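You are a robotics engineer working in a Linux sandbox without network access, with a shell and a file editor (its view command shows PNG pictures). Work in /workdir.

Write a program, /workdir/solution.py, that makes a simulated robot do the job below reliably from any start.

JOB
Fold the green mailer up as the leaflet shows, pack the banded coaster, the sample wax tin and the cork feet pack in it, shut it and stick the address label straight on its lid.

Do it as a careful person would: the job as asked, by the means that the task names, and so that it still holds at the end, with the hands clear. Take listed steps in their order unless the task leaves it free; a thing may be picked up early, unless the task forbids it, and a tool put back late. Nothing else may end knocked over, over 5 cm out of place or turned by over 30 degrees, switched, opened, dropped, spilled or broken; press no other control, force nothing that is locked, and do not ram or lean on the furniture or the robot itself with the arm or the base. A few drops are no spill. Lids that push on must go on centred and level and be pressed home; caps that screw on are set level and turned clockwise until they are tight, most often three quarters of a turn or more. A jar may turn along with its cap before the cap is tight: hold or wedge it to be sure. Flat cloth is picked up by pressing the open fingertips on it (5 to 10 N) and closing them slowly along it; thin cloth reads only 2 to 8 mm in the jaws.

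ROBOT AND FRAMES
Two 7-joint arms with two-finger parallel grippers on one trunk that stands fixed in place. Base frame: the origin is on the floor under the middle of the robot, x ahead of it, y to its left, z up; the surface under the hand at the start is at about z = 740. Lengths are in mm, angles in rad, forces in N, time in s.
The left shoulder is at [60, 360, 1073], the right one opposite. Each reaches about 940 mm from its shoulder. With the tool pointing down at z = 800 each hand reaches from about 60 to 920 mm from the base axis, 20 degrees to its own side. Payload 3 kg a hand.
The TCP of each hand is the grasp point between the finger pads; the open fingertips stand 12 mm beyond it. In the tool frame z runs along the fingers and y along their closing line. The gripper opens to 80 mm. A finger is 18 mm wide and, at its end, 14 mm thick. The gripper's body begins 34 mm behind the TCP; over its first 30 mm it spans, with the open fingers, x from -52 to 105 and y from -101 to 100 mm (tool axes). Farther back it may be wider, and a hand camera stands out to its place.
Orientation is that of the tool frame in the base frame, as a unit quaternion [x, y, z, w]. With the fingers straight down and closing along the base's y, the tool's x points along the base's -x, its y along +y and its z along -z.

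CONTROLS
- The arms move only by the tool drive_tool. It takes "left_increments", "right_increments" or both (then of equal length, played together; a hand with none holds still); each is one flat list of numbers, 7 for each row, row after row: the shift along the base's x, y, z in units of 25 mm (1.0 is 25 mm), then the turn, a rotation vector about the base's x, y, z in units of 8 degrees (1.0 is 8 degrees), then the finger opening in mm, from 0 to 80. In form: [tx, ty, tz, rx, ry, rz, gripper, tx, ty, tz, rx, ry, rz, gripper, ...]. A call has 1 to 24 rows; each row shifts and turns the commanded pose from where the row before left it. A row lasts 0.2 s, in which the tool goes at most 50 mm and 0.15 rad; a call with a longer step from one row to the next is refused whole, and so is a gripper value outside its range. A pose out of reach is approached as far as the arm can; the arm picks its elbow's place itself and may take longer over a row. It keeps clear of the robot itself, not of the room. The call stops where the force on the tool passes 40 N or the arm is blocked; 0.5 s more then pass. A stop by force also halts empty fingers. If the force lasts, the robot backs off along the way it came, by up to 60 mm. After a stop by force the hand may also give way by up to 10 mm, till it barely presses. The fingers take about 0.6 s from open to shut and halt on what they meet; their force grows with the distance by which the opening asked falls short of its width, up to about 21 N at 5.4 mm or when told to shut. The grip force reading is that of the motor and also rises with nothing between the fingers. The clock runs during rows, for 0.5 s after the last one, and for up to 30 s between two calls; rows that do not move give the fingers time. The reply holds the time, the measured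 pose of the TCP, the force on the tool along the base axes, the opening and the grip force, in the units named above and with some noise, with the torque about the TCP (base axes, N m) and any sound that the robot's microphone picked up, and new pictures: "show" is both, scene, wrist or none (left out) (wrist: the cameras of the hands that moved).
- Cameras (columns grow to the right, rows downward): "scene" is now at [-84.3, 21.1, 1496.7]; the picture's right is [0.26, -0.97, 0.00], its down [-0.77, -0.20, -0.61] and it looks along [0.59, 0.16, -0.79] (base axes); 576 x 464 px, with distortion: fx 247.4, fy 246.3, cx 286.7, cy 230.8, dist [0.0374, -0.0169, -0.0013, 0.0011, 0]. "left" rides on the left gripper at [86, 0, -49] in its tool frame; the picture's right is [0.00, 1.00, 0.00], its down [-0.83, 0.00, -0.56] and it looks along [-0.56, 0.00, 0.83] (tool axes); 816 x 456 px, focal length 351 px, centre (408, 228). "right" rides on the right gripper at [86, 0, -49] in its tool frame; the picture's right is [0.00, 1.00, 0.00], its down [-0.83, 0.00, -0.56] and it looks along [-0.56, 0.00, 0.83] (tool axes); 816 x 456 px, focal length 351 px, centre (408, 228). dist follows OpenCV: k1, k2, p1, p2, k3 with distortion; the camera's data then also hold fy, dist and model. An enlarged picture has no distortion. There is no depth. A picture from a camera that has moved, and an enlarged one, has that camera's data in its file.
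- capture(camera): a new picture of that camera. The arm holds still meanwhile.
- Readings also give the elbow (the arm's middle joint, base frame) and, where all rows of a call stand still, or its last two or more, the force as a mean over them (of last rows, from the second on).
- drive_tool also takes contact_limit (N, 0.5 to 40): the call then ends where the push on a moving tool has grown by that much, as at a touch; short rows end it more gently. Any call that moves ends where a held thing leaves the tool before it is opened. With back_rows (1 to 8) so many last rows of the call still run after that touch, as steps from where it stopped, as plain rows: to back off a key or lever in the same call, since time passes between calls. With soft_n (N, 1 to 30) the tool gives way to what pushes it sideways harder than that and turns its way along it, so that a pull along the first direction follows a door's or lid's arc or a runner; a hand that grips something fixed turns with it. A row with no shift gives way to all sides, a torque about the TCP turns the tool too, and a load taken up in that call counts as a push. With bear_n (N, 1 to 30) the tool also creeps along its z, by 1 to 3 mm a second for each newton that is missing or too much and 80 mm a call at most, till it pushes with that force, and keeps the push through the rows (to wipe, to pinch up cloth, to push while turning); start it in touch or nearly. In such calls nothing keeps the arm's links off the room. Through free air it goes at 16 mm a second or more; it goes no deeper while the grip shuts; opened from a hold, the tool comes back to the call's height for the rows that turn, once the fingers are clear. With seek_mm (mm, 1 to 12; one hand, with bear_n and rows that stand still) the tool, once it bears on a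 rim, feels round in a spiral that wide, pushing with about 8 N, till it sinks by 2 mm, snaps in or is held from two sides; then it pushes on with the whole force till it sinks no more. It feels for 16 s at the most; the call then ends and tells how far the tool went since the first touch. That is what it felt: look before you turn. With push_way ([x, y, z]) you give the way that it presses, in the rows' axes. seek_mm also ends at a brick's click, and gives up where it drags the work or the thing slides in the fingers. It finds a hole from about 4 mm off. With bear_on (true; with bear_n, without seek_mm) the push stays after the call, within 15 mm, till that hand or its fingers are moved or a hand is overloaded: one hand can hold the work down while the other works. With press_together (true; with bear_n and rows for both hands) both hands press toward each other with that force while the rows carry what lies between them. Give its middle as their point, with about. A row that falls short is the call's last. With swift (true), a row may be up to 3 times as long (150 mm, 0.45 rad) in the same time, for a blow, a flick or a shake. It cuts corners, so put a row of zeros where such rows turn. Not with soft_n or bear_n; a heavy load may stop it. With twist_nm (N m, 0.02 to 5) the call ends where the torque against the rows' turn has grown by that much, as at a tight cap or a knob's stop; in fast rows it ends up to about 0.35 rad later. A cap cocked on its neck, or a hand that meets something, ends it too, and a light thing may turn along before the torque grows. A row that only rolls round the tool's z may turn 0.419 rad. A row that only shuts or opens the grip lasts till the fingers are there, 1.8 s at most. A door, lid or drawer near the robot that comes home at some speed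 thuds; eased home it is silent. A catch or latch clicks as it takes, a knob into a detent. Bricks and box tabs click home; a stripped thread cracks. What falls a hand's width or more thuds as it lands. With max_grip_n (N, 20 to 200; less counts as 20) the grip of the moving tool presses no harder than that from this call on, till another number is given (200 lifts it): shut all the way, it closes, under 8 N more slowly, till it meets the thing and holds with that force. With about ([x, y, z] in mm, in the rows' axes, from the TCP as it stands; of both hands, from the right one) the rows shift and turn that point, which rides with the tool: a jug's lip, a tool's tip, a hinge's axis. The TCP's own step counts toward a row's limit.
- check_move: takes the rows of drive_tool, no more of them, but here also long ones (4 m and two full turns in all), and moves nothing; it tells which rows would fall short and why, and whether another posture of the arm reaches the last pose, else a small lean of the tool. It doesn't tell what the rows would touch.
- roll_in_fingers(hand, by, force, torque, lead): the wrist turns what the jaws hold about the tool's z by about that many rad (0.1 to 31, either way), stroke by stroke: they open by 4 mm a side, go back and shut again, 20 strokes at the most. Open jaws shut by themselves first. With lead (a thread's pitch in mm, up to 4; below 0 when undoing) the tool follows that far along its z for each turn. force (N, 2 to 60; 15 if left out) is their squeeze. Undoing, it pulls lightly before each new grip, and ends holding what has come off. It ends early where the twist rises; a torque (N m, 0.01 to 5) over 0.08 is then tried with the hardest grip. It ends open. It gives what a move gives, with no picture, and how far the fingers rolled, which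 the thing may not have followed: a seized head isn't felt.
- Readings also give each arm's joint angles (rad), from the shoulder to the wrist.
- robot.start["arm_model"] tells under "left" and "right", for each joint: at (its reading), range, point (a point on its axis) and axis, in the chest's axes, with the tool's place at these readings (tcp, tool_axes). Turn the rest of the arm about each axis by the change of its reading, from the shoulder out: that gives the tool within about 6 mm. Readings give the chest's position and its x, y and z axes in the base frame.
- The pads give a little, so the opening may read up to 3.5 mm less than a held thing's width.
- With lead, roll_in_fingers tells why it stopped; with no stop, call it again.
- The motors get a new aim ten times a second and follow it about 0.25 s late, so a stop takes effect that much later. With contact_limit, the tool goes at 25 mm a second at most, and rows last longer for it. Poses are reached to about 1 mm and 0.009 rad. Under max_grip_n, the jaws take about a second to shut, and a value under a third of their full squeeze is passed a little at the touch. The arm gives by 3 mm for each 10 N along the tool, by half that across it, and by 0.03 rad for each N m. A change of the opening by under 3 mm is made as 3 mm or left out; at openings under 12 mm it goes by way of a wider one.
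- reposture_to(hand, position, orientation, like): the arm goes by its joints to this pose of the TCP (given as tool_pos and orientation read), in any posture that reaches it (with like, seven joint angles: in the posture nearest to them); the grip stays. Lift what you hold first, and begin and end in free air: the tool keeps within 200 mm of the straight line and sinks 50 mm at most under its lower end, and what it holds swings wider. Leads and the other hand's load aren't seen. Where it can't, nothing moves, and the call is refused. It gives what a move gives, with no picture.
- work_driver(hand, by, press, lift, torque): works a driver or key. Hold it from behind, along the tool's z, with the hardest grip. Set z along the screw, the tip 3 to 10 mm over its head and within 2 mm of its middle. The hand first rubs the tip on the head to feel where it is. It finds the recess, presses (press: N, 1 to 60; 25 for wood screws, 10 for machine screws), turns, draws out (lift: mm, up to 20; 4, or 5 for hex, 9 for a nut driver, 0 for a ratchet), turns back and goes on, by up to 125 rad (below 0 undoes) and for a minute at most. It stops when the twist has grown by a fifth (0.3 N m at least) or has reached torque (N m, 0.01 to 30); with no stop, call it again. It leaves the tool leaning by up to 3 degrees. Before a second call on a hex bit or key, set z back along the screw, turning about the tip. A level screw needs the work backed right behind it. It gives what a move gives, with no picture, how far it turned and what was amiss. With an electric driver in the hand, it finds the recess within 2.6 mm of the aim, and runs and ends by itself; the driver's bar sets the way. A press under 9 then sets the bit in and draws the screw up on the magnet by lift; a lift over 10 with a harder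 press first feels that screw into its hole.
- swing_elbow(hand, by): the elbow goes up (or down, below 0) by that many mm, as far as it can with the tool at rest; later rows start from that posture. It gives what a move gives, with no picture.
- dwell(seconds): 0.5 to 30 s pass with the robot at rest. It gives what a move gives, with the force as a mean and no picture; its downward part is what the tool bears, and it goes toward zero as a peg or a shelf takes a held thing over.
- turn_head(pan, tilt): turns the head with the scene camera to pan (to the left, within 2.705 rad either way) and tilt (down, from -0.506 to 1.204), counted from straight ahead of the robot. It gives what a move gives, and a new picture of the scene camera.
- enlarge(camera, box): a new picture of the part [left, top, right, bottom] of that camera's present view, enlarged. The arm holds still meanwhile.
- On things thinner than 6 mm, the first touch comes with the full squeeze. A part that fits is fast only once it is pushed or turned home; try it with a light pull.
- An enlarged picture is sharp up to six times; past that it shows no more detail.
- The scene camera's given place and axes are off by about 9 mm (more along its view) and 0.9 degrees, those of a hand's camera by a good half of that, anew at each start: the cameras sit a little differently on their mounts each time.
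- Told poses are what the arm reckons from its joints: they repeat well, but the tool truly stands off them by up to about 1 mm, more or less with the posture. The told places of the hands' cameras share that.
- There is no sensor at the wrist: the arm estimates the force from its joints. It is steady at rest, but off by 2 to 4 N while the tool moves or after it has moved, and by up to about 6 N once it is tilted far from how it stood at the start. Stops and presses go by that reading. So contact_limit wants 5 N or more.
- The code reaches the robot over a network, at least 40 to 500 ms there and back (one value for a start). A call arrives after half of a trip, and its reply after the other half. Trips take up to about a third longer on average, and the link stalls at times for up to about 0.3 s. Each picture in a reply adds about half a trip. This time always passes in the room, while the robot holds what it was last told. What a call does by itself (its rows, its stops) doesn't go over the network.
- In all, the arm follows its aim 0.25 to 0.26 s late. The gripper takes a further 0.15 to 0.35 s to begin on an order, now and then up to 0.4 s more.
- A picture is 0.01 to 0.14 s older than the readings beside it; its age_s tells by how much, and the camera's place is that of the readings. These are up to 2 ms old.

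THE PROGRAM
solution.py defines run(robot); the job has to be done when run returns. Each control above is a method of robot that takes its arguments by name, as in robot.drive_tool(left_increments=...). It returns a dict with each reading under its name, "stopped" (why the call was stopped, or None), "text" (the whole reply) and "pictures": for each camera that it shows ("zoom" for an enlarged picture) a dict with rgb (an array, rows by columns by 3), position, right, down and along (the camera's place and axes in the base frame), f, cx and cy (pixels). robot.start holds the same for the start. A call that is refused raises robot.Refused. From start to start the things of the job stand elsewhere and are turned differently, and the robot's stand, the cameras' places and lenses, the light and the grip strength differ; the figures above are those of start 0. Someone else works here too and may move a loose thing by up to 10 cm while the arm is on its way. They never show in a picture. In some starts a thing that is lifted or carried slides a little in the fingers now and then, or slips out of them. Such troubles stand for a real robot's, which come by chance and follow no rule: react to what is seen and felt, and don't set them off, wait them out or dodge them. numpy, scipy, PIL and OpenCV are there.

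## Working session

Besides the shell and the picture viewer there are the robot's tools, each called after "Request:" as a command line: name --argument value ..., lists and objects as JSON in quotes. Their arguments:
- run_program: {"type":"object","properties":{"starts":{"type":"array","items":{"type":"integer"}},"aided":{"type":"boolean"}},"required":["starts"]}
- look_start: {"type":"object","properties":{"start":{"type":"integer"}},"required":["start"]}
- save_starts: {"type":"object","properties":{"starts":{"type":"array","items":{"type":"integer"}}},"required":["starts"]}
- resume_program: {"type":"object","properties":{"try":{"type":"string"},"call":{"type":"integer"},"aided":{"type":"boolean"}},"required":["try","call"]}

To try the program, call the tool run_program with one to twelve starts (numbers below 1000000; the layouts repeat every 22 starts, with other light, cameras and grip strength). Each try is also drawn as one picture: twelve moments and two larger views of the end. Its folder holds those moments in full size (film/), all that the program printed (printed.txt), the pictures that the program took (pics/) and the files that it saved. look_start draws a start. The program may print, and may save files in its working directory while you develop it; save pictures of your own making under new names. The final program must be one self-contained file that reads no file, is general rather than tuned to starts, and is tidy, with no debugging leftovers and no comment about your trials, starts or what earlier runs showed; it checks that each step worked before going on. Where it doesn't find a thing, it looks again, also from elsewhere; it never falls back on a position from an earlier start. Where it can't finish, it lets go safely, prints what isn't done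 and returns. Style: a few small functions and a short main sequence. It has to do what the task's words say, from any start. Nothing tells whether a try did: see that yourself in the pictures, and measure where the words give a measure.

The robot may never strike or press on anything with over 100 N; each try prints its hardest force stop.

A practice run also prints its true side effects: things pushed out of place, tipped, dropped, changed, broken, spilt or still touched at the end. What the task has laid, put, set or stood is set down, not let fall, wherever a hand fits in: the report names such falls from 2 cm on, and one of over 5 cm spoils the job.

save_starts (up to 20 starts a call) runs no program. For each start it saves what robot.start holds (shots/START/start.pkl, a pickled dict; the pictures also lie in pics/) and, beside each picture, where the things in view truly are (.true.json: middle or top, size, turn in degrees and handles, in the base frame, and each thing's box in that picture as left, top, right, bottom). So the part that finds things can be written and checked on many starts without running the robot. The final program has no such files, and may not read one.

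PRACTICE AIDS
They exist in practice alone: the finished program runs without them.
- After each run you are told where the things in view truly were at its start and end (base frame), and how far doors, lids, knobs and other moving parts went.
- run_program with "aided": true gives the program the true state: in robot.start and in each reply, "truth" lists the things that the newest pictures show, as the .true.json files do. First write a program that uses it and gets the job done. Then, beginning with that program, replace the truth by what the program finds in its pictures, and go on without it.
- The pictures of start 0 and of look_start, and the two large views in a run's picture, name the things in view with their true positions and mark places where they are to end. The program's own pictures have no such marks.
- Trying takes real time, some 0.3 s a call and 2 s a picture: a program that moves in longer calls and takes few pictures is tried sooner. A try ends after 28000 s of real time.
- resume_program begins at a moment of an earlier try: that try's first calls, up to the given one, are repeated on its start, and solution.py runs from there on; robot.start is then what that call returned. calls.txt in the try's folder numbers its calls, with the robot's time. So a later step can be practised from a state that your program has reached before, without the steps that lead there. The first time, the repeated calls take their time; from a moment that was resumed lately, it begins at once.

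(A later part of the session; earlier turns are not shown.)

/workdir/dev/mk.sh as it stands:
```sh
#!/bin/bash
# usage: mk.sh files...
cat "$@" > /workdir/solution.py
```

```bash
cd /workdir; ls; wc -l src/*.py; cat mk.sh; cat src/a_base.py
```

```text
__pycache__
dev
log.sh
mk.sh
mock.sh
pics
res.sh
runs
shots
solution.py
src
src_bak1
src_bak2
src_bak3
src_bak4
src_bak5
src_bak6
src_bak7
start0
  347 src/a_base.py
  195 src/b_eyes.py
  310 src/b_model.py
  805 src/c_steps.py
   15 src/full.py
  144 src/hook.py
   62 src/mock_eyes.py
    1 src/r.py
   24 src/t.py
   15 src/truth_eyes.py
    2 src/w.py
 1920 total
#!/bin/bash
# usage: mk.sh [extra files]  (dev build);  mk.sh final
cd /workdir/src
if [ "$1" = final ]; then cat a_base.py b_model.py b_eyes.py c_steps.py > /workdir/solution.py; else cat a_base.py b_model.py b_eyes.py c_steps.py hook.py "$@" > /workdir/solution.py; fi
python3 -m py_compile /workdir/solution.py
"""Fold the green mailer, pack it, shut it and stick the label on.

Lengths are in mm and angles in degrees. The mailer's frame has its origin under the middle of
the base, u to the robot's right, v toward the lid and z up. Most steps are written for the
right hand and are mirrored in u for the left one. A pose is (TCP, tool axes, finger opening).
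"""
import re
from collections import namedtuple
from contextlib import suppress
from functools import lru_cache
from itertools import product

import cv2
import numpy as np
from scipy.spatial.transform import Rotation

LEFT, RIGHT = -1, 1
HAND = {LEFT: 'left', RIGHT: 'right'}
TABLE = 740.0
CLEAR = 1080.0
UP, DOWN, OUT, FRONT = (0, 0, 1), (0, 0, -1), (1, 0, 0), (0, -1, 0)
STILL = [(None, None, None)]


class Snag(Exception):
    """A step did not go as it should."""


# ---------------------------------------------------------------- geometry

def vec(*parts):
    return np.array(parts, float)


def unit(v):
    return np.asarray(v, float) / np.linalg.norm(v)


def sin(angle):
    return np.sin(np.radians(angle))


def cos(angle):
    return np.cos(np.radians(angle))


def rot(axis, angle):
    return Rotation.from_rotvec(unit(axis) * np.radians(angle)).as_matrix()


def axes(z, x):
    """Tool axes with the fingers along z and the camera on the side of x."""
    z = unit(z)
    x = unit(x - z * np.dot(x, z))
    return np.column_stack([x, np.cross(z, x), z])


def along(dip):
    """The direction toward the lid that dips by this angle."""
    return vec(0, cos(dip), -sin(dip))


def lean(angle):
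    """The direction of a tool that leans outward from the vertical."""
    return vec(-sin(angle), 0, -cos(angle))


def fingers(opening):
    return None, None, opening


def raised(pose, height, opening=None):
    return pose[0] + vec(0, 0, height), pose[1], pose[2] if opening is None else opening


def between(start, end, step, turn):
    """Poses after start up to end, at most a step and a turn (rad) apart."""
    shift = end[0] - start[0]
    spin = Rotation.from_matrix(end[1] @ start[1].T).as_rotvec()
    count = max(1, int(np.ceil(max(np.linalg.norm(shift) / step, np.linalg.norm(spin) / turn))))
    return [(start[0] + shift * k / count, Rotation.from_rotvec(spin * k / count).as_matrix() @ start[1])
            for k in range(1, count + 1)]


class Frame:
    """The frame of a thing, as seen by the hand of one side."""

    def __init__(self, origin, turn, side=RIGHT):
        self.origin, self.turn, self.side = origin, turn, side
        self.axes = turn @ np.diag([side, 1, 1])
        self.yaw = np.degrees(np.arctan2(turn[1, 0], turn[0, 0]))

    @staticmethod
    def flat(x, y, yaw):
        return Frame(vec(x, y, TABLE), rot(UP, yaw))

    def moved(self, shift, turn=0):
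        return Frame(self.at(shift), self.turn @ rot(UP, turn), self.side)

    def on(self, side):
        return Frame(self.origin, self.turn, side)

    def tipped(self, angle, pivot):
        """With this side raised, turned about the line u = pivot on the table."""
        spin, point = rot(-self.side * self.turn[:, 1], angle), self.at((pivot, 0, 0))
        return Frame(point + spin @ (self.origin - point), spin @ self.turn, self.side)

    def at(self, point):
        return self.origin + np.asarray(point, float) @ self.axes.T

    def local(self, point):
        return (point - self.origin) @ self.axes

    def pose(self, point, z, x, opening=None):
        return self.at(point), axes(self.axes @ z, self.axes @ x), opening

    def tip(self, point, z, x, opening=None):
        """The pose that puts the middle between the fingertips at the point."""
        return self.pose(point - 12 * unit(z), z, x, opening)


# ---------------------------------------------------------------- the robot

class Arm:
    """Kinematics of one arm, to choose the posture in which a step begins."""

    def __init__(self, start, side):
        model, chest = start['arm_model'][HAND[side]], vec(*start['chest position'])
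        turn = np.array(start['chest axes']).T
        self.side, self.zero = side, vec(*model['at'])
        self.points = np.array(model['point']) @ turn.T + chest
        self.axes = np.array([unit(turn @ axis) for axis in model['axis']])
        self.low, self.high = (np.array(model['range']) + (0.08, -0.08)).T
        self.tcp = turn @ model['tcp'] + chest
        self.tool = Rotation.from_matrix(turn @ np.array(model['tool_axes']).T).as_matrix()

    def forward(self, joints):
        turn, shift, points, directions = np.eye(3), np.zeros(3), [], []
        spins = Rotation.from_rotvec(self.axes * (joints - self.zero)[:, None]).as_matrix()
        for point, axis, spin in zip(self.points, self.axes, spins):
            points.append(turn @ point + shift)
            directions.append(turn @ axis)
            shift, turn = shift + turn @ (point - spin @ point), turn @ spin
        return np.array(points), np.array(directions), turn @ self.tcp + shift, turn @ self.tool

    @staticmethod
    def rates(points, directions, tcp):
        return np.vstack([np.cross(directions, tcp - points).T / 300, directions.T])

    def swivel(self, points):
        """How far the elbow is swung outward, and the axis of that swing."""
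        axis, elbow = unit(points[5] - points[1]), points[3] - points[1]
        out = unit(np.cross(axis, UP))
        return np.degrees(np.arctan2(self.side * elbow @ out, elbow @ np.cross(out, axis))), axis

    def solve(self, pose, joints, swivel=None, rounds=60):
        """Joints near the given ones for the pose, and by how much they miss it."""
        for _ in range(rounds):
            points, directions, tcp, tool = self.forward(joints)
            error = np.r_[(pose[0] - tcp) / 300, Rotation.from_matrix(pose[1] @ tool.T).as_rotvec()]
            rates = self.rates(points, directions, tcp)
            if swivel is not None:
                now, axis = self.swivel(points)
                error = np.r_[error, 0.1 * np.radians(swivel - now)]
                rates = np.vstack([rates, 0.1 * self.side * np.r_[directions[:3] @ axis, 0, 0, 0, 0]])
            step = rates.T @ np.linalg.solve(rates @ rates.T + 1e-4 * np.eye(len(error)), error)
            joints = np.clip(joints + step / max(1, abs(step).max() / 0.3), self.low, self.high)
            if abs(step).max() < 1e-3:
                break
        return joints, 300 * np.linalg.norm(error)

    def strain(self, joints, poses):
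        """How near the arm comes to its limits, the table and the other shoulder on its way through the poses."""
        worst = 0
        for pose in poses[:1] + [p for a, b in zip(poses, poses[1:]) for p in between(a, b, 60, 0.3)]:
            joints, miss = self.solve(pose, joints, rounds=8)
            margin = min((joints - self.low).min(), (self.high - joints).min())
            points, directions, tcp, _ = self.forward(joints)
            swing = abs(self.swivel(points)[0] - 56)
            ease = np.linalg.svd(self.rates(points, directions, tcp), compute_uv=False)[-1]
            cramp = max(0, 305 - np.linalg.norm(points[5] - points[1]))
            sag = max(0, TABLE + 135 - (points[5] - 100 * directions[5])[2])  # of the bulge beside the wrist
            jam = max(0, 230 - np.linalg.norm(points[5:] - points[1] * (1, -1, 1), axis=1).min())
            worst = max(worst, miss + 80 * max(0, 0.17 - margin) + 40 * max(0, 0.27 - ease) + 0.15 * cramp
                        + 0.05 * swing + 0.2 * max(0, swing - 28) + 0.6 * (sag + jam))
        return worst

    def postures(self, poses, now):
        """(cost, joints) for the first pose, best first."""
        found = []
        for roll in (-2.4, 0.6):
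            joints = vec(-0.9, 0.9, 1.7, 2.2, -0.95, 1.3, roll)
            for swivel in (50, 35, 20, 65, 80, 95):
                joints, miss = self.solve(poses[0], joints, swivel)
                twin = joints * (1, -1, 1, 1, 1, 1, 1) - np.pi * np.sign(joints) * (1, 0, 1, 0, 0, 0, 0)
                for option in (joints, twin):
                    if miss < 3 and (self.low <= option).all() and (option <= self.high).all() \
                            and (option[1] > 0 or now[1] < -0.3):
                        found.append((self.strain(option, poses) + abs(option - now)[:3].max(), option))
        return sorted(found, key=lambda item: item[0])


class Rig:
    """The two arms, driven through poses in the base frame."""

    def __init__(self, robot):
        self.robot, self.state = robot, robot.start
        self.arms = {side: Arm(robot.start, side) for side in HAND}
        self.aim = {side: self.pose(side) for side in HAND}
        self.opening = {side: min(80.0, self.width(side)) for side in HAND}
        self.holding = {side: False for side in HAND}
        self.clicks, self.source, self.begun = 0, None, set()

    def pose(self, side):
        return (vec(*self.state[HAND[side] + '_tool_pos']),
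                Rotation.from_quat(self.state[HAND[side] + '_orientation']).as_matrix())

    def width(self, side):
        return self.state[HAND[side] + '_grip_width']

    def force(self, side):
        return np.linalg.norm(self.state[HAND[side] + '_contact_force'])

    def joints(self, side):
        return vec(*self.state[HAND[side] + '_joint angles'])

    def postures(self, side, poses):
        return self.arms[side].postures(poses, self.joints(side))

    def cost(self, side, poses):
        found = self.postures(side, poses)
        return found[0][0] if found else np.inf

    def plan(self, side, way, step, turn):
        """The way cut into poses that are one row apart."""
        poses = [(*self.aim[side], self.opening[side])]
        for pose in way:
            goal = [old if new is None else new for old, new in zip(poses[-1], pose)]
            poses += [(*part, goal[2]) for part in between(poses[-1], goal, step, turn)]
        return poses[1:]

    def rows(self, side, poses):
        rows = []
        for position, tool, opening in poses:
            spin = Rotation.from_matrix(tool @ self.aim[side][1].T).as_rotvec(degrees=True)
            rows += [*(position - self.aim[side][0]) / 25, *spin / 8, opening]
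            self.aim[side], self.opening[side] = (position, tool), opening
            self.holding[side] &= opening == 0
            if side == LEFT and opening:
                self.source = None
        return [float(number) for number in rows]

    def drive(self, rows, jolts=0, **options):
        """One call; the rest of its rows still run after so many stops by force."""
        self.state = self.robot.drive_tool(**rows, **options)
        self.clicks += str(self.state.get('heard')).count('click')
        jolt = re.search(r'row (\d+) .* the force on the tool', self.state['stopped'] or '')
        if jolt and jolts:
            self.drive({name: part[7 * (int(jolt[1]) - 1):] for name, part in rows.items()}, jolts - 1, **options)

    def together(self, ways, step=45, turn=0.14, **options):
        """Drive each hand through its poses; None in a pose leaves that part as it is."""
        plans = {side: self.plan(side, way, step, turn) for side, way in ways.items()}
        count = max(map(len, plans.values()))
        plans = {side: poses + poses[-1:] * (count - len(poses)) for side, poses in plans.items()}
        for first in range(0, count, 24):
            self.drive({HAND[side] + '_increments': self.rows(side, poses[first:first + 24])
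                        for side, poses in plans.items()}, **options)
            if self.state['stopped']:
                self.aim.update({side: self.pose(side) for side in plans})
                freed = re.search(r'row (\d+) \((\w+) hand\): the held thing left', self.state['stopped'])
                if not freed or self.holding[LEFT if freed[2] == 'left' else RIGHT]:
                    raise Snag('a move was stopped: %s' % self.state['stopped'])
                rest = {side: poses[first + int(freed[1]) - 1:] for side, poses in plans.items()}
                return self.together(rest, step, turn, **options)
        for side in plans:
            miss = np.linalg.norm(self.pose(side)[0] - self.aim[side][0])
            if miss > 16 or (miss > 3 and self.force(side) < 6):
                self.aim[side] = self.pose(side)

    def go(self, side, way, step=45, **options):
        self.together({side: way}, step, **options)

    def press(self, side, force, way=STILL * 8, step=45, **options):
        """Drive on while the hand bears down with this force."""
        self.go(side, way, step, jolts=2, bear_n=force, push_way=list(DOWN), **options)

    def feel(self, side, way):
        """Drive slowly, and only until the hand touches something."""
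        with suppress(Snag):
            self.go(side, way, 5, contact_limit=8)

    def wait(self, seconds):
        self.state = self.robot.dwell(seconds=seconds)

    def above(self, side, pose, height):
        """The pose brought up to this height, and nearer to the shoulder if that is out of reach."""
        position = vec(*pose[0][:2], max(height, pose[0][2]))
        wrist = position - 210 * pose[1][:, 2] - self.arms[side].points[1]
        excess = max(0, np.linalg.norm(wrist) - 765)
        return position - 1.1 * excess * unit(wrist * (1, 1, 0)), pose[1], None

    def rise(self, side, height=CLEAR):
        if self.pose(side)[0][2] < height - 5:
            self.aim[side] = self.pose(side)
            self.go(side, [self.above(side, self.aim[side], height)])

    def reposture(self, side, poses):
        """Go by the joints to the first pose, in the posture that best suits the rest."""
        position, tool = poses[0][:2]
        for _, joints in self.postures(side, poses)[:5]:
            try:
                self.state = self.robot.reposture_to(
                    hand=HAND[side], position=position.tolist(), like=joints.tolist(),
                    orientation=Rotation.from_matrix(tool).as_quat().tolist())
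            except self.robot.Refused:
                continue
            self.aim[side] = self.pose(side) if self.state['stopped'] else (position, tool)
            if self.state['stopped']:
                raise Snag('a move was stopped: %s' % self.state['stopped'])
            return True
        return False

    def fly(self, side, poses):
        """The same; where the robot finds no way, roll the wrist and go straight there first."""
        if self.reposture(side, poses):
            return
        if not self.postures(side, poses):
            raise Snag('the %s arm cannot reach its place' % HAND[side])
        arm, joints = self.arms[side], self.joints(side)
        roll = (self.postures(side, poses)[0][1] - joints) * (0, 0, 0, 0, 0, 0, 1)
        self.go(side, [(None, arm.forward(joints + share * roll)[3], None) for share in (0.5, 1)]
                + [(*poses[0][:2], None)], 30)
        self.reposture(side, poses)

    def enter(self, side, poses, height=CLEAR):
        """Come down from above to the first pose, ready for the rest."""
        self.rise(side, height)
        self.fly(side, [self.above(side, poses[0], height)] + poses)
        self.go(side, poses[:1])

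    def park(self, side):
        """Out of the scene camera's view and of the other arm's way."""
        self.rise(side)
        self.fly(side, [(vec(330, -560 * side, 1120), axes(DOWN, vec(-1, -0.3 * side, 0)))])
```

```bash
cd /workdir; sed -n 1,420p src/c_steps.py
```

```text
# ---------------------------------------------------------------- front and back wall

BACK_CREASE = vec(0, 63.8, 1.45)
LID_CREASE = vec(0, 63.8, 69.35)


def edge_pose(box, tilt, push, dip=87, height=0.8, opening=70):
    """The near fingertip against the blank's front edge, with the base tilted about its back crease."""
    edge = BACK_CREASE - (194 - push) * along(tilt) + (45, 0, height)
    return box.tip(edge + opening / 2 * along(dip - 90), along(dip), OUT, opening)


def wall_pose(box, tilt, dip, height=0, opening=0, reach=50):
    """The grip on the front wall, with the base tilted about its back crease."""
    crease = BACK_CREASE - 127.6 * along(tilt) + (45, 0, height)
    return box.pose(crease - reach * along(dip), along(dip), OUT, opening)


def pin_pose(box, u, v, height=0):
    """The left hand's shut fingers on the blank, leaning out of the way."""
    return box.tip((u, v, 9 + height), rot(UP, 45) @ along(120), (1, -1, 0), 0)


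def pin(rig, box, u, v):
    rig.go(LEFT, [pin_pose(box, u, v, 30)], 25)
    rig.go(LEFT, [pin_pose(box, u, v)], 10)
    rig.press(LEFT, 27, STILL * 4, bear_on=True)


def unpin(rig, shift):
    rig.press(LEFT, 8, STILL * 3)
    position, _ = rig.aim[LEFT] = rig.pose(LEFT)
    rig.go(LEFT, [(position + (0, 0, 30), None, None), (position + shift, None, None)])


def feel_edge(rig, box, dip, height, give):
    """Push on till the edge springs the finger open by so much; gives how far that took."""
    for push in np.arange(1, 17, 1.2):
        rig.go(box.side, [edge_pose(box, 0, push, dip, height)], 3)
        if rig.width(box.side) > 70 + give:
            break
    return push


def lever_edge(rig, box):
    """Lever the front edge up by friction, so that it stays a little off the table."""
    side, start = RIGHT, edge_pose(box, 0, -7)
    rig.go(side, [raised(start, 20), raised(start, 5)], 15)
    rig.go(side, [start], 3)
    rig.press(side, 6, STILL * 3)
    rig.aim[side] = raised(start, -1)[:2]
    push = feel_edge(rig, box, 87, 0.8, 1.45)
    rig.go(side, [edge_pose(box, tilt, push + 1) for tilt in (1.5, 5, 11, 18, 26, 34)] + STILL * 2, 10)
    rig.go(side, [edge_pose(box, 30, push - 6), edge_pose(box, 28, -25)], 11)
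    rig.aim[side] = rig.pose(side)


def scoop_edge(rig, box):
    """Lever the raised edge up again, slip the finger under it and grip; tells if that worked."""
    side = box.side
    rig.go(side, [edge_pose(box, 0, -16, 72, 25)], 20)
    rig.go(side, [edge_pose(box, 0, -14, 72, 4)], 8)
    push = feel_edge(rig, box, 72, 4, 0.5)
    arc = (5, 0.5, 72), (12, 1.5, 70), (20, 3, 64), (28, 5, 58), (36, 8, 56), (42, 12, 56)
    rig.go(side, [edge_pose(box, tilt, push + more, dip, 4) for tilt, more, dip in arc], 8)
    rig.go(side, [edge_pose(box, 42, push + 12, 56, 4, 40), wall_pose(box, 47, 58, opening=40, reach=57)], 5)
    if not has_card(rig, side):
        rig.go(side, [fingers(70), edge_pose(box, 40, -25)], 20)
    return rig.holding[side]


def has_card(rig, side):
    rig.go(side, [fingers(0)], jolts=1)
    rig.holding[side] = 1.2 < rig.width(side) < 8
    return rig.holding[side]


def grip_card(rig, side):
    if not has_card(rig, side):
        raise Snag('the %s hand has missed the card' % HAND[side])


def shift_mailer(rig, eyes, side, needs):
    """Slide the mailer, which this hand holds, to the place that best meets the needs."""
    start, goal = eyes.box, best_place(eyes.table, eyes.box, eyes.angles, needs)
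    position, tool = rig.aim[side]
    rig.go(side, [(origin + turn @ start.local(position), turn @ start.turn.T @ tool, None) for origin, turn in
                  between((start.origin, start.turn), (goal.origin, goal.turn), 20, 0.05)] + STILL, 25)
    eyes.box = goal
    return goal


def lift_front(rig, box, tilt, dip):
    """Get a deep grip on the front wall while the left hand pins the blank down."""
    pin(rig, box, 0, 105)
    if dip > 35:
        way = [wall_pose(box, tilt, dip, opening=50, reach=reach) for reach in (130, 55)]
        rig.go(RIGHT, [(position, wall_pose(box, 0, max(60, dip))[1], 50) for position, _, _ in way], 20)
        grip_card(rig, RIGHT)
    else:
        tilt = 47
        for _ in range(5):
            lever_edge(rig, box)
            if scoop_edge(rig, box):
                break
        else:
            raise Snag('the front edge would not lift')
    rig.go(RIGHT, [wall_pose(box, share * tilt, 60, reach=57) for share in (0.64, 0.32, 0.04)], 11)
    rig.go(RIGHT, [fingers(16), wall_pose(box, 0, 60, opening=16)], 5)
    grip_card(rig, RIGHT)
    unpin(rig, (0, 0, 50))


def roll_over(rig, box):
    """Swing the base over the pinned back wall and back again."""
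    pin(rig, box, -60, 200)
    rig.go(RIGHT, [wall_pose(box, *point) for point in ((15, 60), (30, 60), (45, 60), (60, 64), (75, 72), (90, 80))], 11)
    rig.press(RIGHT, 12, [wall_pose(box, 102, 84), wall_pose(box, 104, 108)], 8, bear_on=True)
    unpin(rig, (0, 150, 150))
    rig.press(RIGHT, 10, [wall_pose(box, *point) for point in ((114, 109), (126, 110), (135, 111))], 6)
    rig.press(RIGHT, 10, STILL * 20)
    rig.aim[RIGHT] = rig.pose(RIGHT)
    back = (122, 108), (105, 100), (90, 85), (75, 78), (55, 80), (35, 85), (15, 90), (0, 90)
    rig.go(RIGHT, [wall_pose(box, tilt, dip, 4 if tilt > 20 else 11) for tilt, dip in back], 11)


def overbend_front(rig, box):
    rig.press(RIGHT, 6)
    rig.press(RIGHT, 6, [wall_pose(box, 0, 121, 4)] + STILL * 18, 8)
    rig.go(RIGHT, [wall_pose(box, 0, 100, 4), wall_pose(box, 0, 72, 4), fingers(56)] + STILL, 15)
    rig.aim[RIGHT] = rig.pose(RIGHT)
    rig.go(RIGHT, [wall_pose(box, 0, 72, opening=56, reach=150)], 15)


def raise_back(rig, eyes):
    box, tilt = eyes.box, eyes.seen['base', 0]
    rig.enter(LEFT, [pin_pose(box, 0, 105, 30), pin_pose(box, -60, 160)])
    rig.enter(RIGHT, [edge_pose(box, 0, -7, height=150), edge_pose(box, 0, -7, height=20), wall_pose(box, 0, 60),
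                      wall_pose(box, 90, 90)])
    eyes.recheck()
    lift_front(rig, box, tilt, tilt + eyes.seen['front', 0])
    eyes.angles.update({('base', 0): 0, ('front', 0): 60})
    roll_over(rig, shift_mailer(rig, eyes, RIGHT, ROLLING))
    rig.park(LEFT)


def raise_walls(rig, eyes):
    eyes.chart(('coaster', 'tin', 'cork'))
    if eyes.seen['back', 0] < 30:
        raise_back(rig, eyes)
    else:
        hold_front(rig, eyes, RIGHT, 65, 45)
        rig.go(RIGHT, [wall_pose(eyes.box, 0, 90, 11)], 11)
    eyes.angles.update({('front', 0): 90, ('back', 0): 62})
    overbend_front(rig, shift_mailer(rig, eyes, RIGHT, WALLING))
    rig.park(RIGHT)
    eyes.locate(front=62, back=62)
    eyes.demand(front=45, back=45)


# ---------------------------------------------------------------- side walls

WALL = dict(front_ear=90, back_ear=90, outer=90, top=90, inner=90)
HEEL = -104.7


def hold_pose(box, angle, opening=0, height=0, u=64):
    """The grip on the front wall, which stands at this angle."""
    return box.pose((u, -63.8, 1.45) - (50 + height) * along(angle), along(angle), OUT, opening)


def hold_front(rig, eyes, side, angle, u=64):
    way = [hold_pose(eyes.box.on(side), angle, 50, height, u) for height in (70, 0)]
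    rig.enter(side, way)
    eyes.recheck()
    rig.go(side, way[1:], 20)
    grip_card(rig, side)


def free_front(rig, box, angle, u=64):
    rig.go(box.side, [fingers(opening) for opening in (7, 12, 18, 26, 36)])
    rig.go(box.side, [hold_pose(box, angle, 36, 90, u)], 20)


def ear_pose(box, end, wall, angle, reach, outward, backward, turn, height=0):
    """The shut fingers behind an ear of the back (end 1) or front (end -1) wall."""
    up, inward = vec(0, end * cos(wall), sin(wall)), vec(0, -end * sin(wall), cos(wall))
    ear = vec(cos(angle), 0, 0) + inward * sin(angle)
    behind = vec(sin(angle), 0, 0) - inward * cos(angle)
    z = -unit(vec(np.tan(np.radians(outward)), np.tan(np.radians(backward)), 1))
    point = (99.8, end * 63.8, 1.45) + (39 - 3 * end) * up + reach * ear + (14.5 + end / 2) * behind
    return box.tip(point - height * z, z, (cos(turn), -sin(turn), 0), 0)


def crease_ear(rig, side, way, back):
    rig.go(side, way, 12)
    rig.wait(4)
    rig.go(side, back, 20)


def crease_ears(rig, box):
    """Overbend both ears of this side, so that they stay about square."""
    def front(angle, reach=45, height=0):
        return ear_pose(box, -1, 88, angle, reach, 20, 0, 30, height)

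    def back(angle, reach=44, outward=20, backward=-10, turn=70, wall=72, height=0):
        return ear_pose(box, 1, wall, angle, reach, outward, backward, turn, height)

    side, behind = box.side, back(-25, 52, 27, -15, 0, 66)
    fore = [front(-12, 38)] + [front(angle) for angle in (15, 40, 65, 90, 115, 135, 149)]
    around = [box.pose((195, 10, 130), lean(27), OUT, 0)]
    around += [(behind[0] + box.axes @ shift, *behind[1:]) for shift in ((42, 0, 50), (38, 0, 0), (20, 0, 0))]
    aft = [back(0, 52, 27, -15, 0), back(30, 52, 27, -15, 10), back(60, 50, 22, -12, 35), back(90, 48, 20, -10, 55),
           back(120, turn=60), back(145), back(160), back(174)]
    rig.enter(side, [front(-12, 38, 100)] + fore + around + aft)
    crease_ear(rig, side, fore, [front(120), front(90), front(65), front(65, height=70)])
    rig.go(side, around[:3])
    crease_ear(rig, side, around[3:] + aft, [back(150), back(130, 42), back(115, 42, height=25), back(100, height=80)])


def inner_pose(box, u, z, outward, opening):
    """The inner fingertip at (u, z); it keeps to the front of a flap that points at the leaflet."""
    shy = np.interp(u, (130, 210), (0, 27)) * np.interp(box.yaw, (-75, -65), (0, box.side == RIGHT))
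    point = vec(u, -5 - shy, z) + (opening / 2 + 7) * lean(outward - 90)
    return box.tip(point, lean(outward), FRONT, opening)


def flap_pose(box, angle, outward, under=14, into=1.5):
    """The shut fingers under the free edge of the side flap, which is raised by this angle."""
    flap = lean(-90 - angle)
    edge = (103.2, 0, 1.45) + 139 * flap + 1.45 * lean(-angle)
    point = edge + under * (lean(outward) if angle + outward < 90 else -flap) + (7 - into) * lean(outward - 90)
    return inner_pose(box, point[0], point[2], outward, 0)


def roll_poses_side(box):
    """The inner finger leads the inner wall over the ears and down."""
    arc = (25, 20, 40), (50, 20, 70), (75, 20, 70), (95, 15, 66), (115, 8, 58), (130, 0, 52)
    return [inner_pose(box, 100 - 48 * sin(angle) + 5 * cos(angle), 72 + 48 * cos(angle) + 5 * sin(angle), *hand)
            for angle, *hand in arc]


def straddle_pose(box, opening, z, outward=0):
    """The fingers on both faces of the double wall."""
    return box.tip((104.7 - max(opening, 9.5) / 2, 0, z), lean(outward), FRONT, opening)


def palm_pose(box, outward, opening):
    """The same, with the hand tilted about its palm, which rests on the wall's top."""
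    return box.pose((100, 0, 76) + 35 * lean(outward), lean(outward), FRONT, opening)


def tip_up(rig, box, tilt, front, pivot=HEEL):
    """The hand that holds the front wall tips the box toward itself."""
    rig.go(-box.side, [hold_pose(box.tipped(tilt * k / 3, pivot).on(-box.side), front) for k in (1, 2, 3)], 10)
    return box.tipped(tilt, pivot)


def lift_flap(rig, box, tilt, front):
    """Tip the box, get under the flat side flap and raise it while the box is set down again."""
    side, tipped = box.side, tip_up(rig, box, tilt, front)
    stages = list(zip(tilt * vec(1, 1, 0.75, 0.4, 0, 0, 0, 0), (0, 12, 28, 46, 65, 76, 84, 91)))
    poses = [flap_pose(box.tipped(now, HEEL), angle, now + (15 if angle else 12), 16, 3) for now, angle in stages]
    beside = [flap_pose(tipped, 0, tilt + 8, -70, -10), flap_pose(tipped, 0, tilt + 8, 24, -12)]
    rig.enter(side, beside + poses + roll_poses_side(box))
    rig.go(side, beside[1:], 20)
    for (now, _), pose in zip(stages, poses):
        rig.together({side: [pose], -side: [hold_pose(box.tipped(now, HEEL).on(-side), front)]}, 8)


def push_flap(rig, box, angle):
    """Push the side flap upright from the angle at which it rests."""
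    side, rest = box.side, min(50, angle - 2)
    beside = [flap_pose(box, rest, 8, -60, -16), flap_pose(box, rest, 8, 14, -14)]
    way = [flap_pose(box, angle, min(15, angle / 4.5)) for angle in (rest, rest / 2 + 30, 60, 70, 77, 84, 90)]
    rig.enter(side, beside + way + roll_poses_side(box), TABLE + 180)
    rig.go(side, beside[1:], 20)
    rig.go(side, way, 10)


def roll_wall(rig, box):
    side, rig.clicks = box.side, 0
    rig.go(side, roll_poses_side(box), 10)
    rig.go(side, [straddle_pose(box, opening, max(29, opening - 4)) for opening in range(48, 19, -4)], 5)


def lock_wall(rig, box):
    """Pinch the double wall and press on it; ease its tabs along the floor till they click into their slots."""
    side = box.side
    rig.go(side, [straddle_pose(box, 14, 29, -3), straddle_pose(box, 7.5, 29, 2), straddle_pose(box, 7.5, 29, 8)],
           5, turn=0.04)
    rig.begun.add(side)
    for force in (21, 21, 18, 24, 21):
        rig.go(side, [straddle_pose(box, 7.5, 29, outward) for outward in (-6, 8, 0)], turn=0.06, jolts=2)
        rig.press(side, 29, STILL * 14)
        rig.press(side, 29, [fingers(14)] + STILL * 10)
        if rig.clicks < 2:
            rig.press(side, force, STILL * 5 + [fingers(10.5)] + STILL * 6)
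            rig.press(side, force, [palm_pose(box, -8.5, 10.5)], turn=0.005)
            rig.press(side, 29, STILL * 5 + [palm_pose(box, 0, 14)] + STILL * 6, turn=0.02)
        position, tool = rig.aim[side] = rig.pose(side)
        rig.go(side, [(position + (0, 0, 9), None, None)])
        if rig.clicks >= 2:
            return
    raise Snag('the tabs did not click home')


def leave_wall(rig, box):
    rig.go(box.side, [fingers(26)] + STILL + [box.tip((99, 0, 110), DOWN, FRONT, 26)], 15)
    rig.park(box.side)


def ear_grip_pose(box, wall, opening=0, away=0):
    """The grip on the back ear, with the back wall at this angle."""
    point = (99.8, 63.8, 1.45) - 46 * along(180 - wall) - 44 * along(90 - wall)
    return box.pose(point - away * along(165 - wall), along(165 - wall), FRONT, opening)


def span_pose(box, shift=0, height=0, tilt=16, opening=80):
    """One fingertip on the top edge of the back ear, the other against the front wall."""
    skew = rot(UP, -10)
    point = (103, 20 + shift, 58.5 + height) - (opening / 2 + 14) * skew @ along(-tilt)
    return box.tip(point, skew @ along(90 - tilt), skew @ OUT, opening)


def stand_walls(rig, eyes, side):
    """Bring front and back wall upright by their ears, and leave the other hand holding them so."""
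    box = eyes.box.on(side)
    way = [ear_grip_pose(box, wall) for wall in (62, 72, 82, 91)]
    rig.enter(side, [ear_grip_pose(box, 62, 30, 70)] + way)
    eyes.recheck()
    rig.go(side, [ear_grip_pose(box, 62, 30)], 15)
    grip_card(rig, side)
    rig.press(side, 6, way[1:], 8)
    rig.press(side, 22, bear_on=True)
    rig.enter(-side, [span_pose(box.on(-side), -30, 70), span_pose(box.on(-side))])
    other = eyes.locate(-side, back=90, outer=8).on(-side)
    rig.go(-side, [span_pose(other, -30, 22)], 10)
    rig.go(-side, [span_pose(other, -12, 20), span_pose(other, -2, 12), span_pose(other, 0, 3)], 6)
    rig.press(-side, 22)
    rig.press(-side, 22, [span_pose(other, 0, 3, 0, 76)] + STILL * 4, 2, bear_on=True)
    rig.go(side, [fingers(22)] + STILL + [ear_grip_pose(box, 91, 22, 50), box.tip((170, -20, 170), lean(8), FRONT, 0)], 20)


def leave_front(rig, box):
    """The hand that holds the front wall sets the box down and lets go; both hands leave."""
    holder = box.on(-box.side)
    rig.go(holder.side, [hold_pose(holder, 88), hold_pose(holder, 78)], 10)
    free_front(rig, holder, 78)
    rig.park(box.side)
    rig.park(holder.side)


def fold_ears(rig, eyes, side, pivot):
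    hold_front(rig, eyes, -side, 78)
    box = eyes.locate(front=78).on(side)
    crease_ears(rig, tip_up(rig, box, 22, 88, pivot))
    rig.rise(side)
    leave_front(rig, box)
    eyes.locate(side, front=65, front_ear=87, back_ear=87)
    eyes.demand(side, front_ear=65, back_ear=65)


def crease_flap(rig, eyes, side):
    if eyes.seen['outer', side] < 28:
        hold_front(rig, eyes, -side, 78)
        box = eyes.locate(front=78).on(side)
        lift_flap(rig, box, 22, 88)
        rig.wait(3)
        rig.go(side, [inner_pose(box, u, z, 15, 0) for u, z in ((135, 120), (180, 105), (215, 160))], 20)
        leave_front(rig, box)
    eyes.locate(side, front=65, outer=42)
    eyes.demand(side, outer=28)


def first_wall(rig, eyes, side):
    stand_walls(rig, eyes, side)
    box = eyes.locate(front=88, back=88).on(side)
    eyes.demand(front=76, back=76)
    push_flap(rig, box, eyes.seen['outer', side])
    rig.press(-side, 10, bear_on=True)
    box = eyes.locate(side, outer=88).on(side)
    eyes.demand(side, outer=75)
    roll_wall(rig, box)
    rig.aim[-side] = rig.pose(-side)
    rig.go(-side, [span_pose(box.on(-side), -6, 15), span_pose(box.on(-side), -20, 70)], 8)
    lock_wall(rig, box)
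    leave_wall(rig, box)
    rig.park(-side)


def second_wall(rig, eyes, side):
    rest = eyes.seen['outer', side]
    hold_front(rig, eyes, -side, 87)
    box = eyes.locate().on(side)
    if rest < 18:
        lift_flap(rig, box, 26, 87)
    else:
        push_flap(rig, box, rest)
    box = eyes.locate(side, outer=90).on(side)
    eyes.demand(side, outer=75)
    roll_wall(rig, box)
    free_front(rig, box.on(-side), 87)
    lock_wall(rig, box)
    rig.park(-side)
    eyes.box = Frame.flat(*box.origin[:2], -90)
    rig.go(side, [straddle_pose(box, 8, 31)] + STILL + [straddle_pose(eyes.box.on(side), 8, 31)], 8)
    leave_wall(rig, eyes.box.on(side))


def close_side(rig, eyes, side, roll):
    if side not in rig.begun and eyes.seen['inner', side] < 24:
        roll(rig, eyes, side)
    eyes.locate(side, front=88, back=89, **WALL)
    eyes.demand(side, outer=80, inner=70)


# ---------------------------------------------------------------- packing

# How high above its foot a thing is gripped, and for each turn of the jaws its width and their opening.
```

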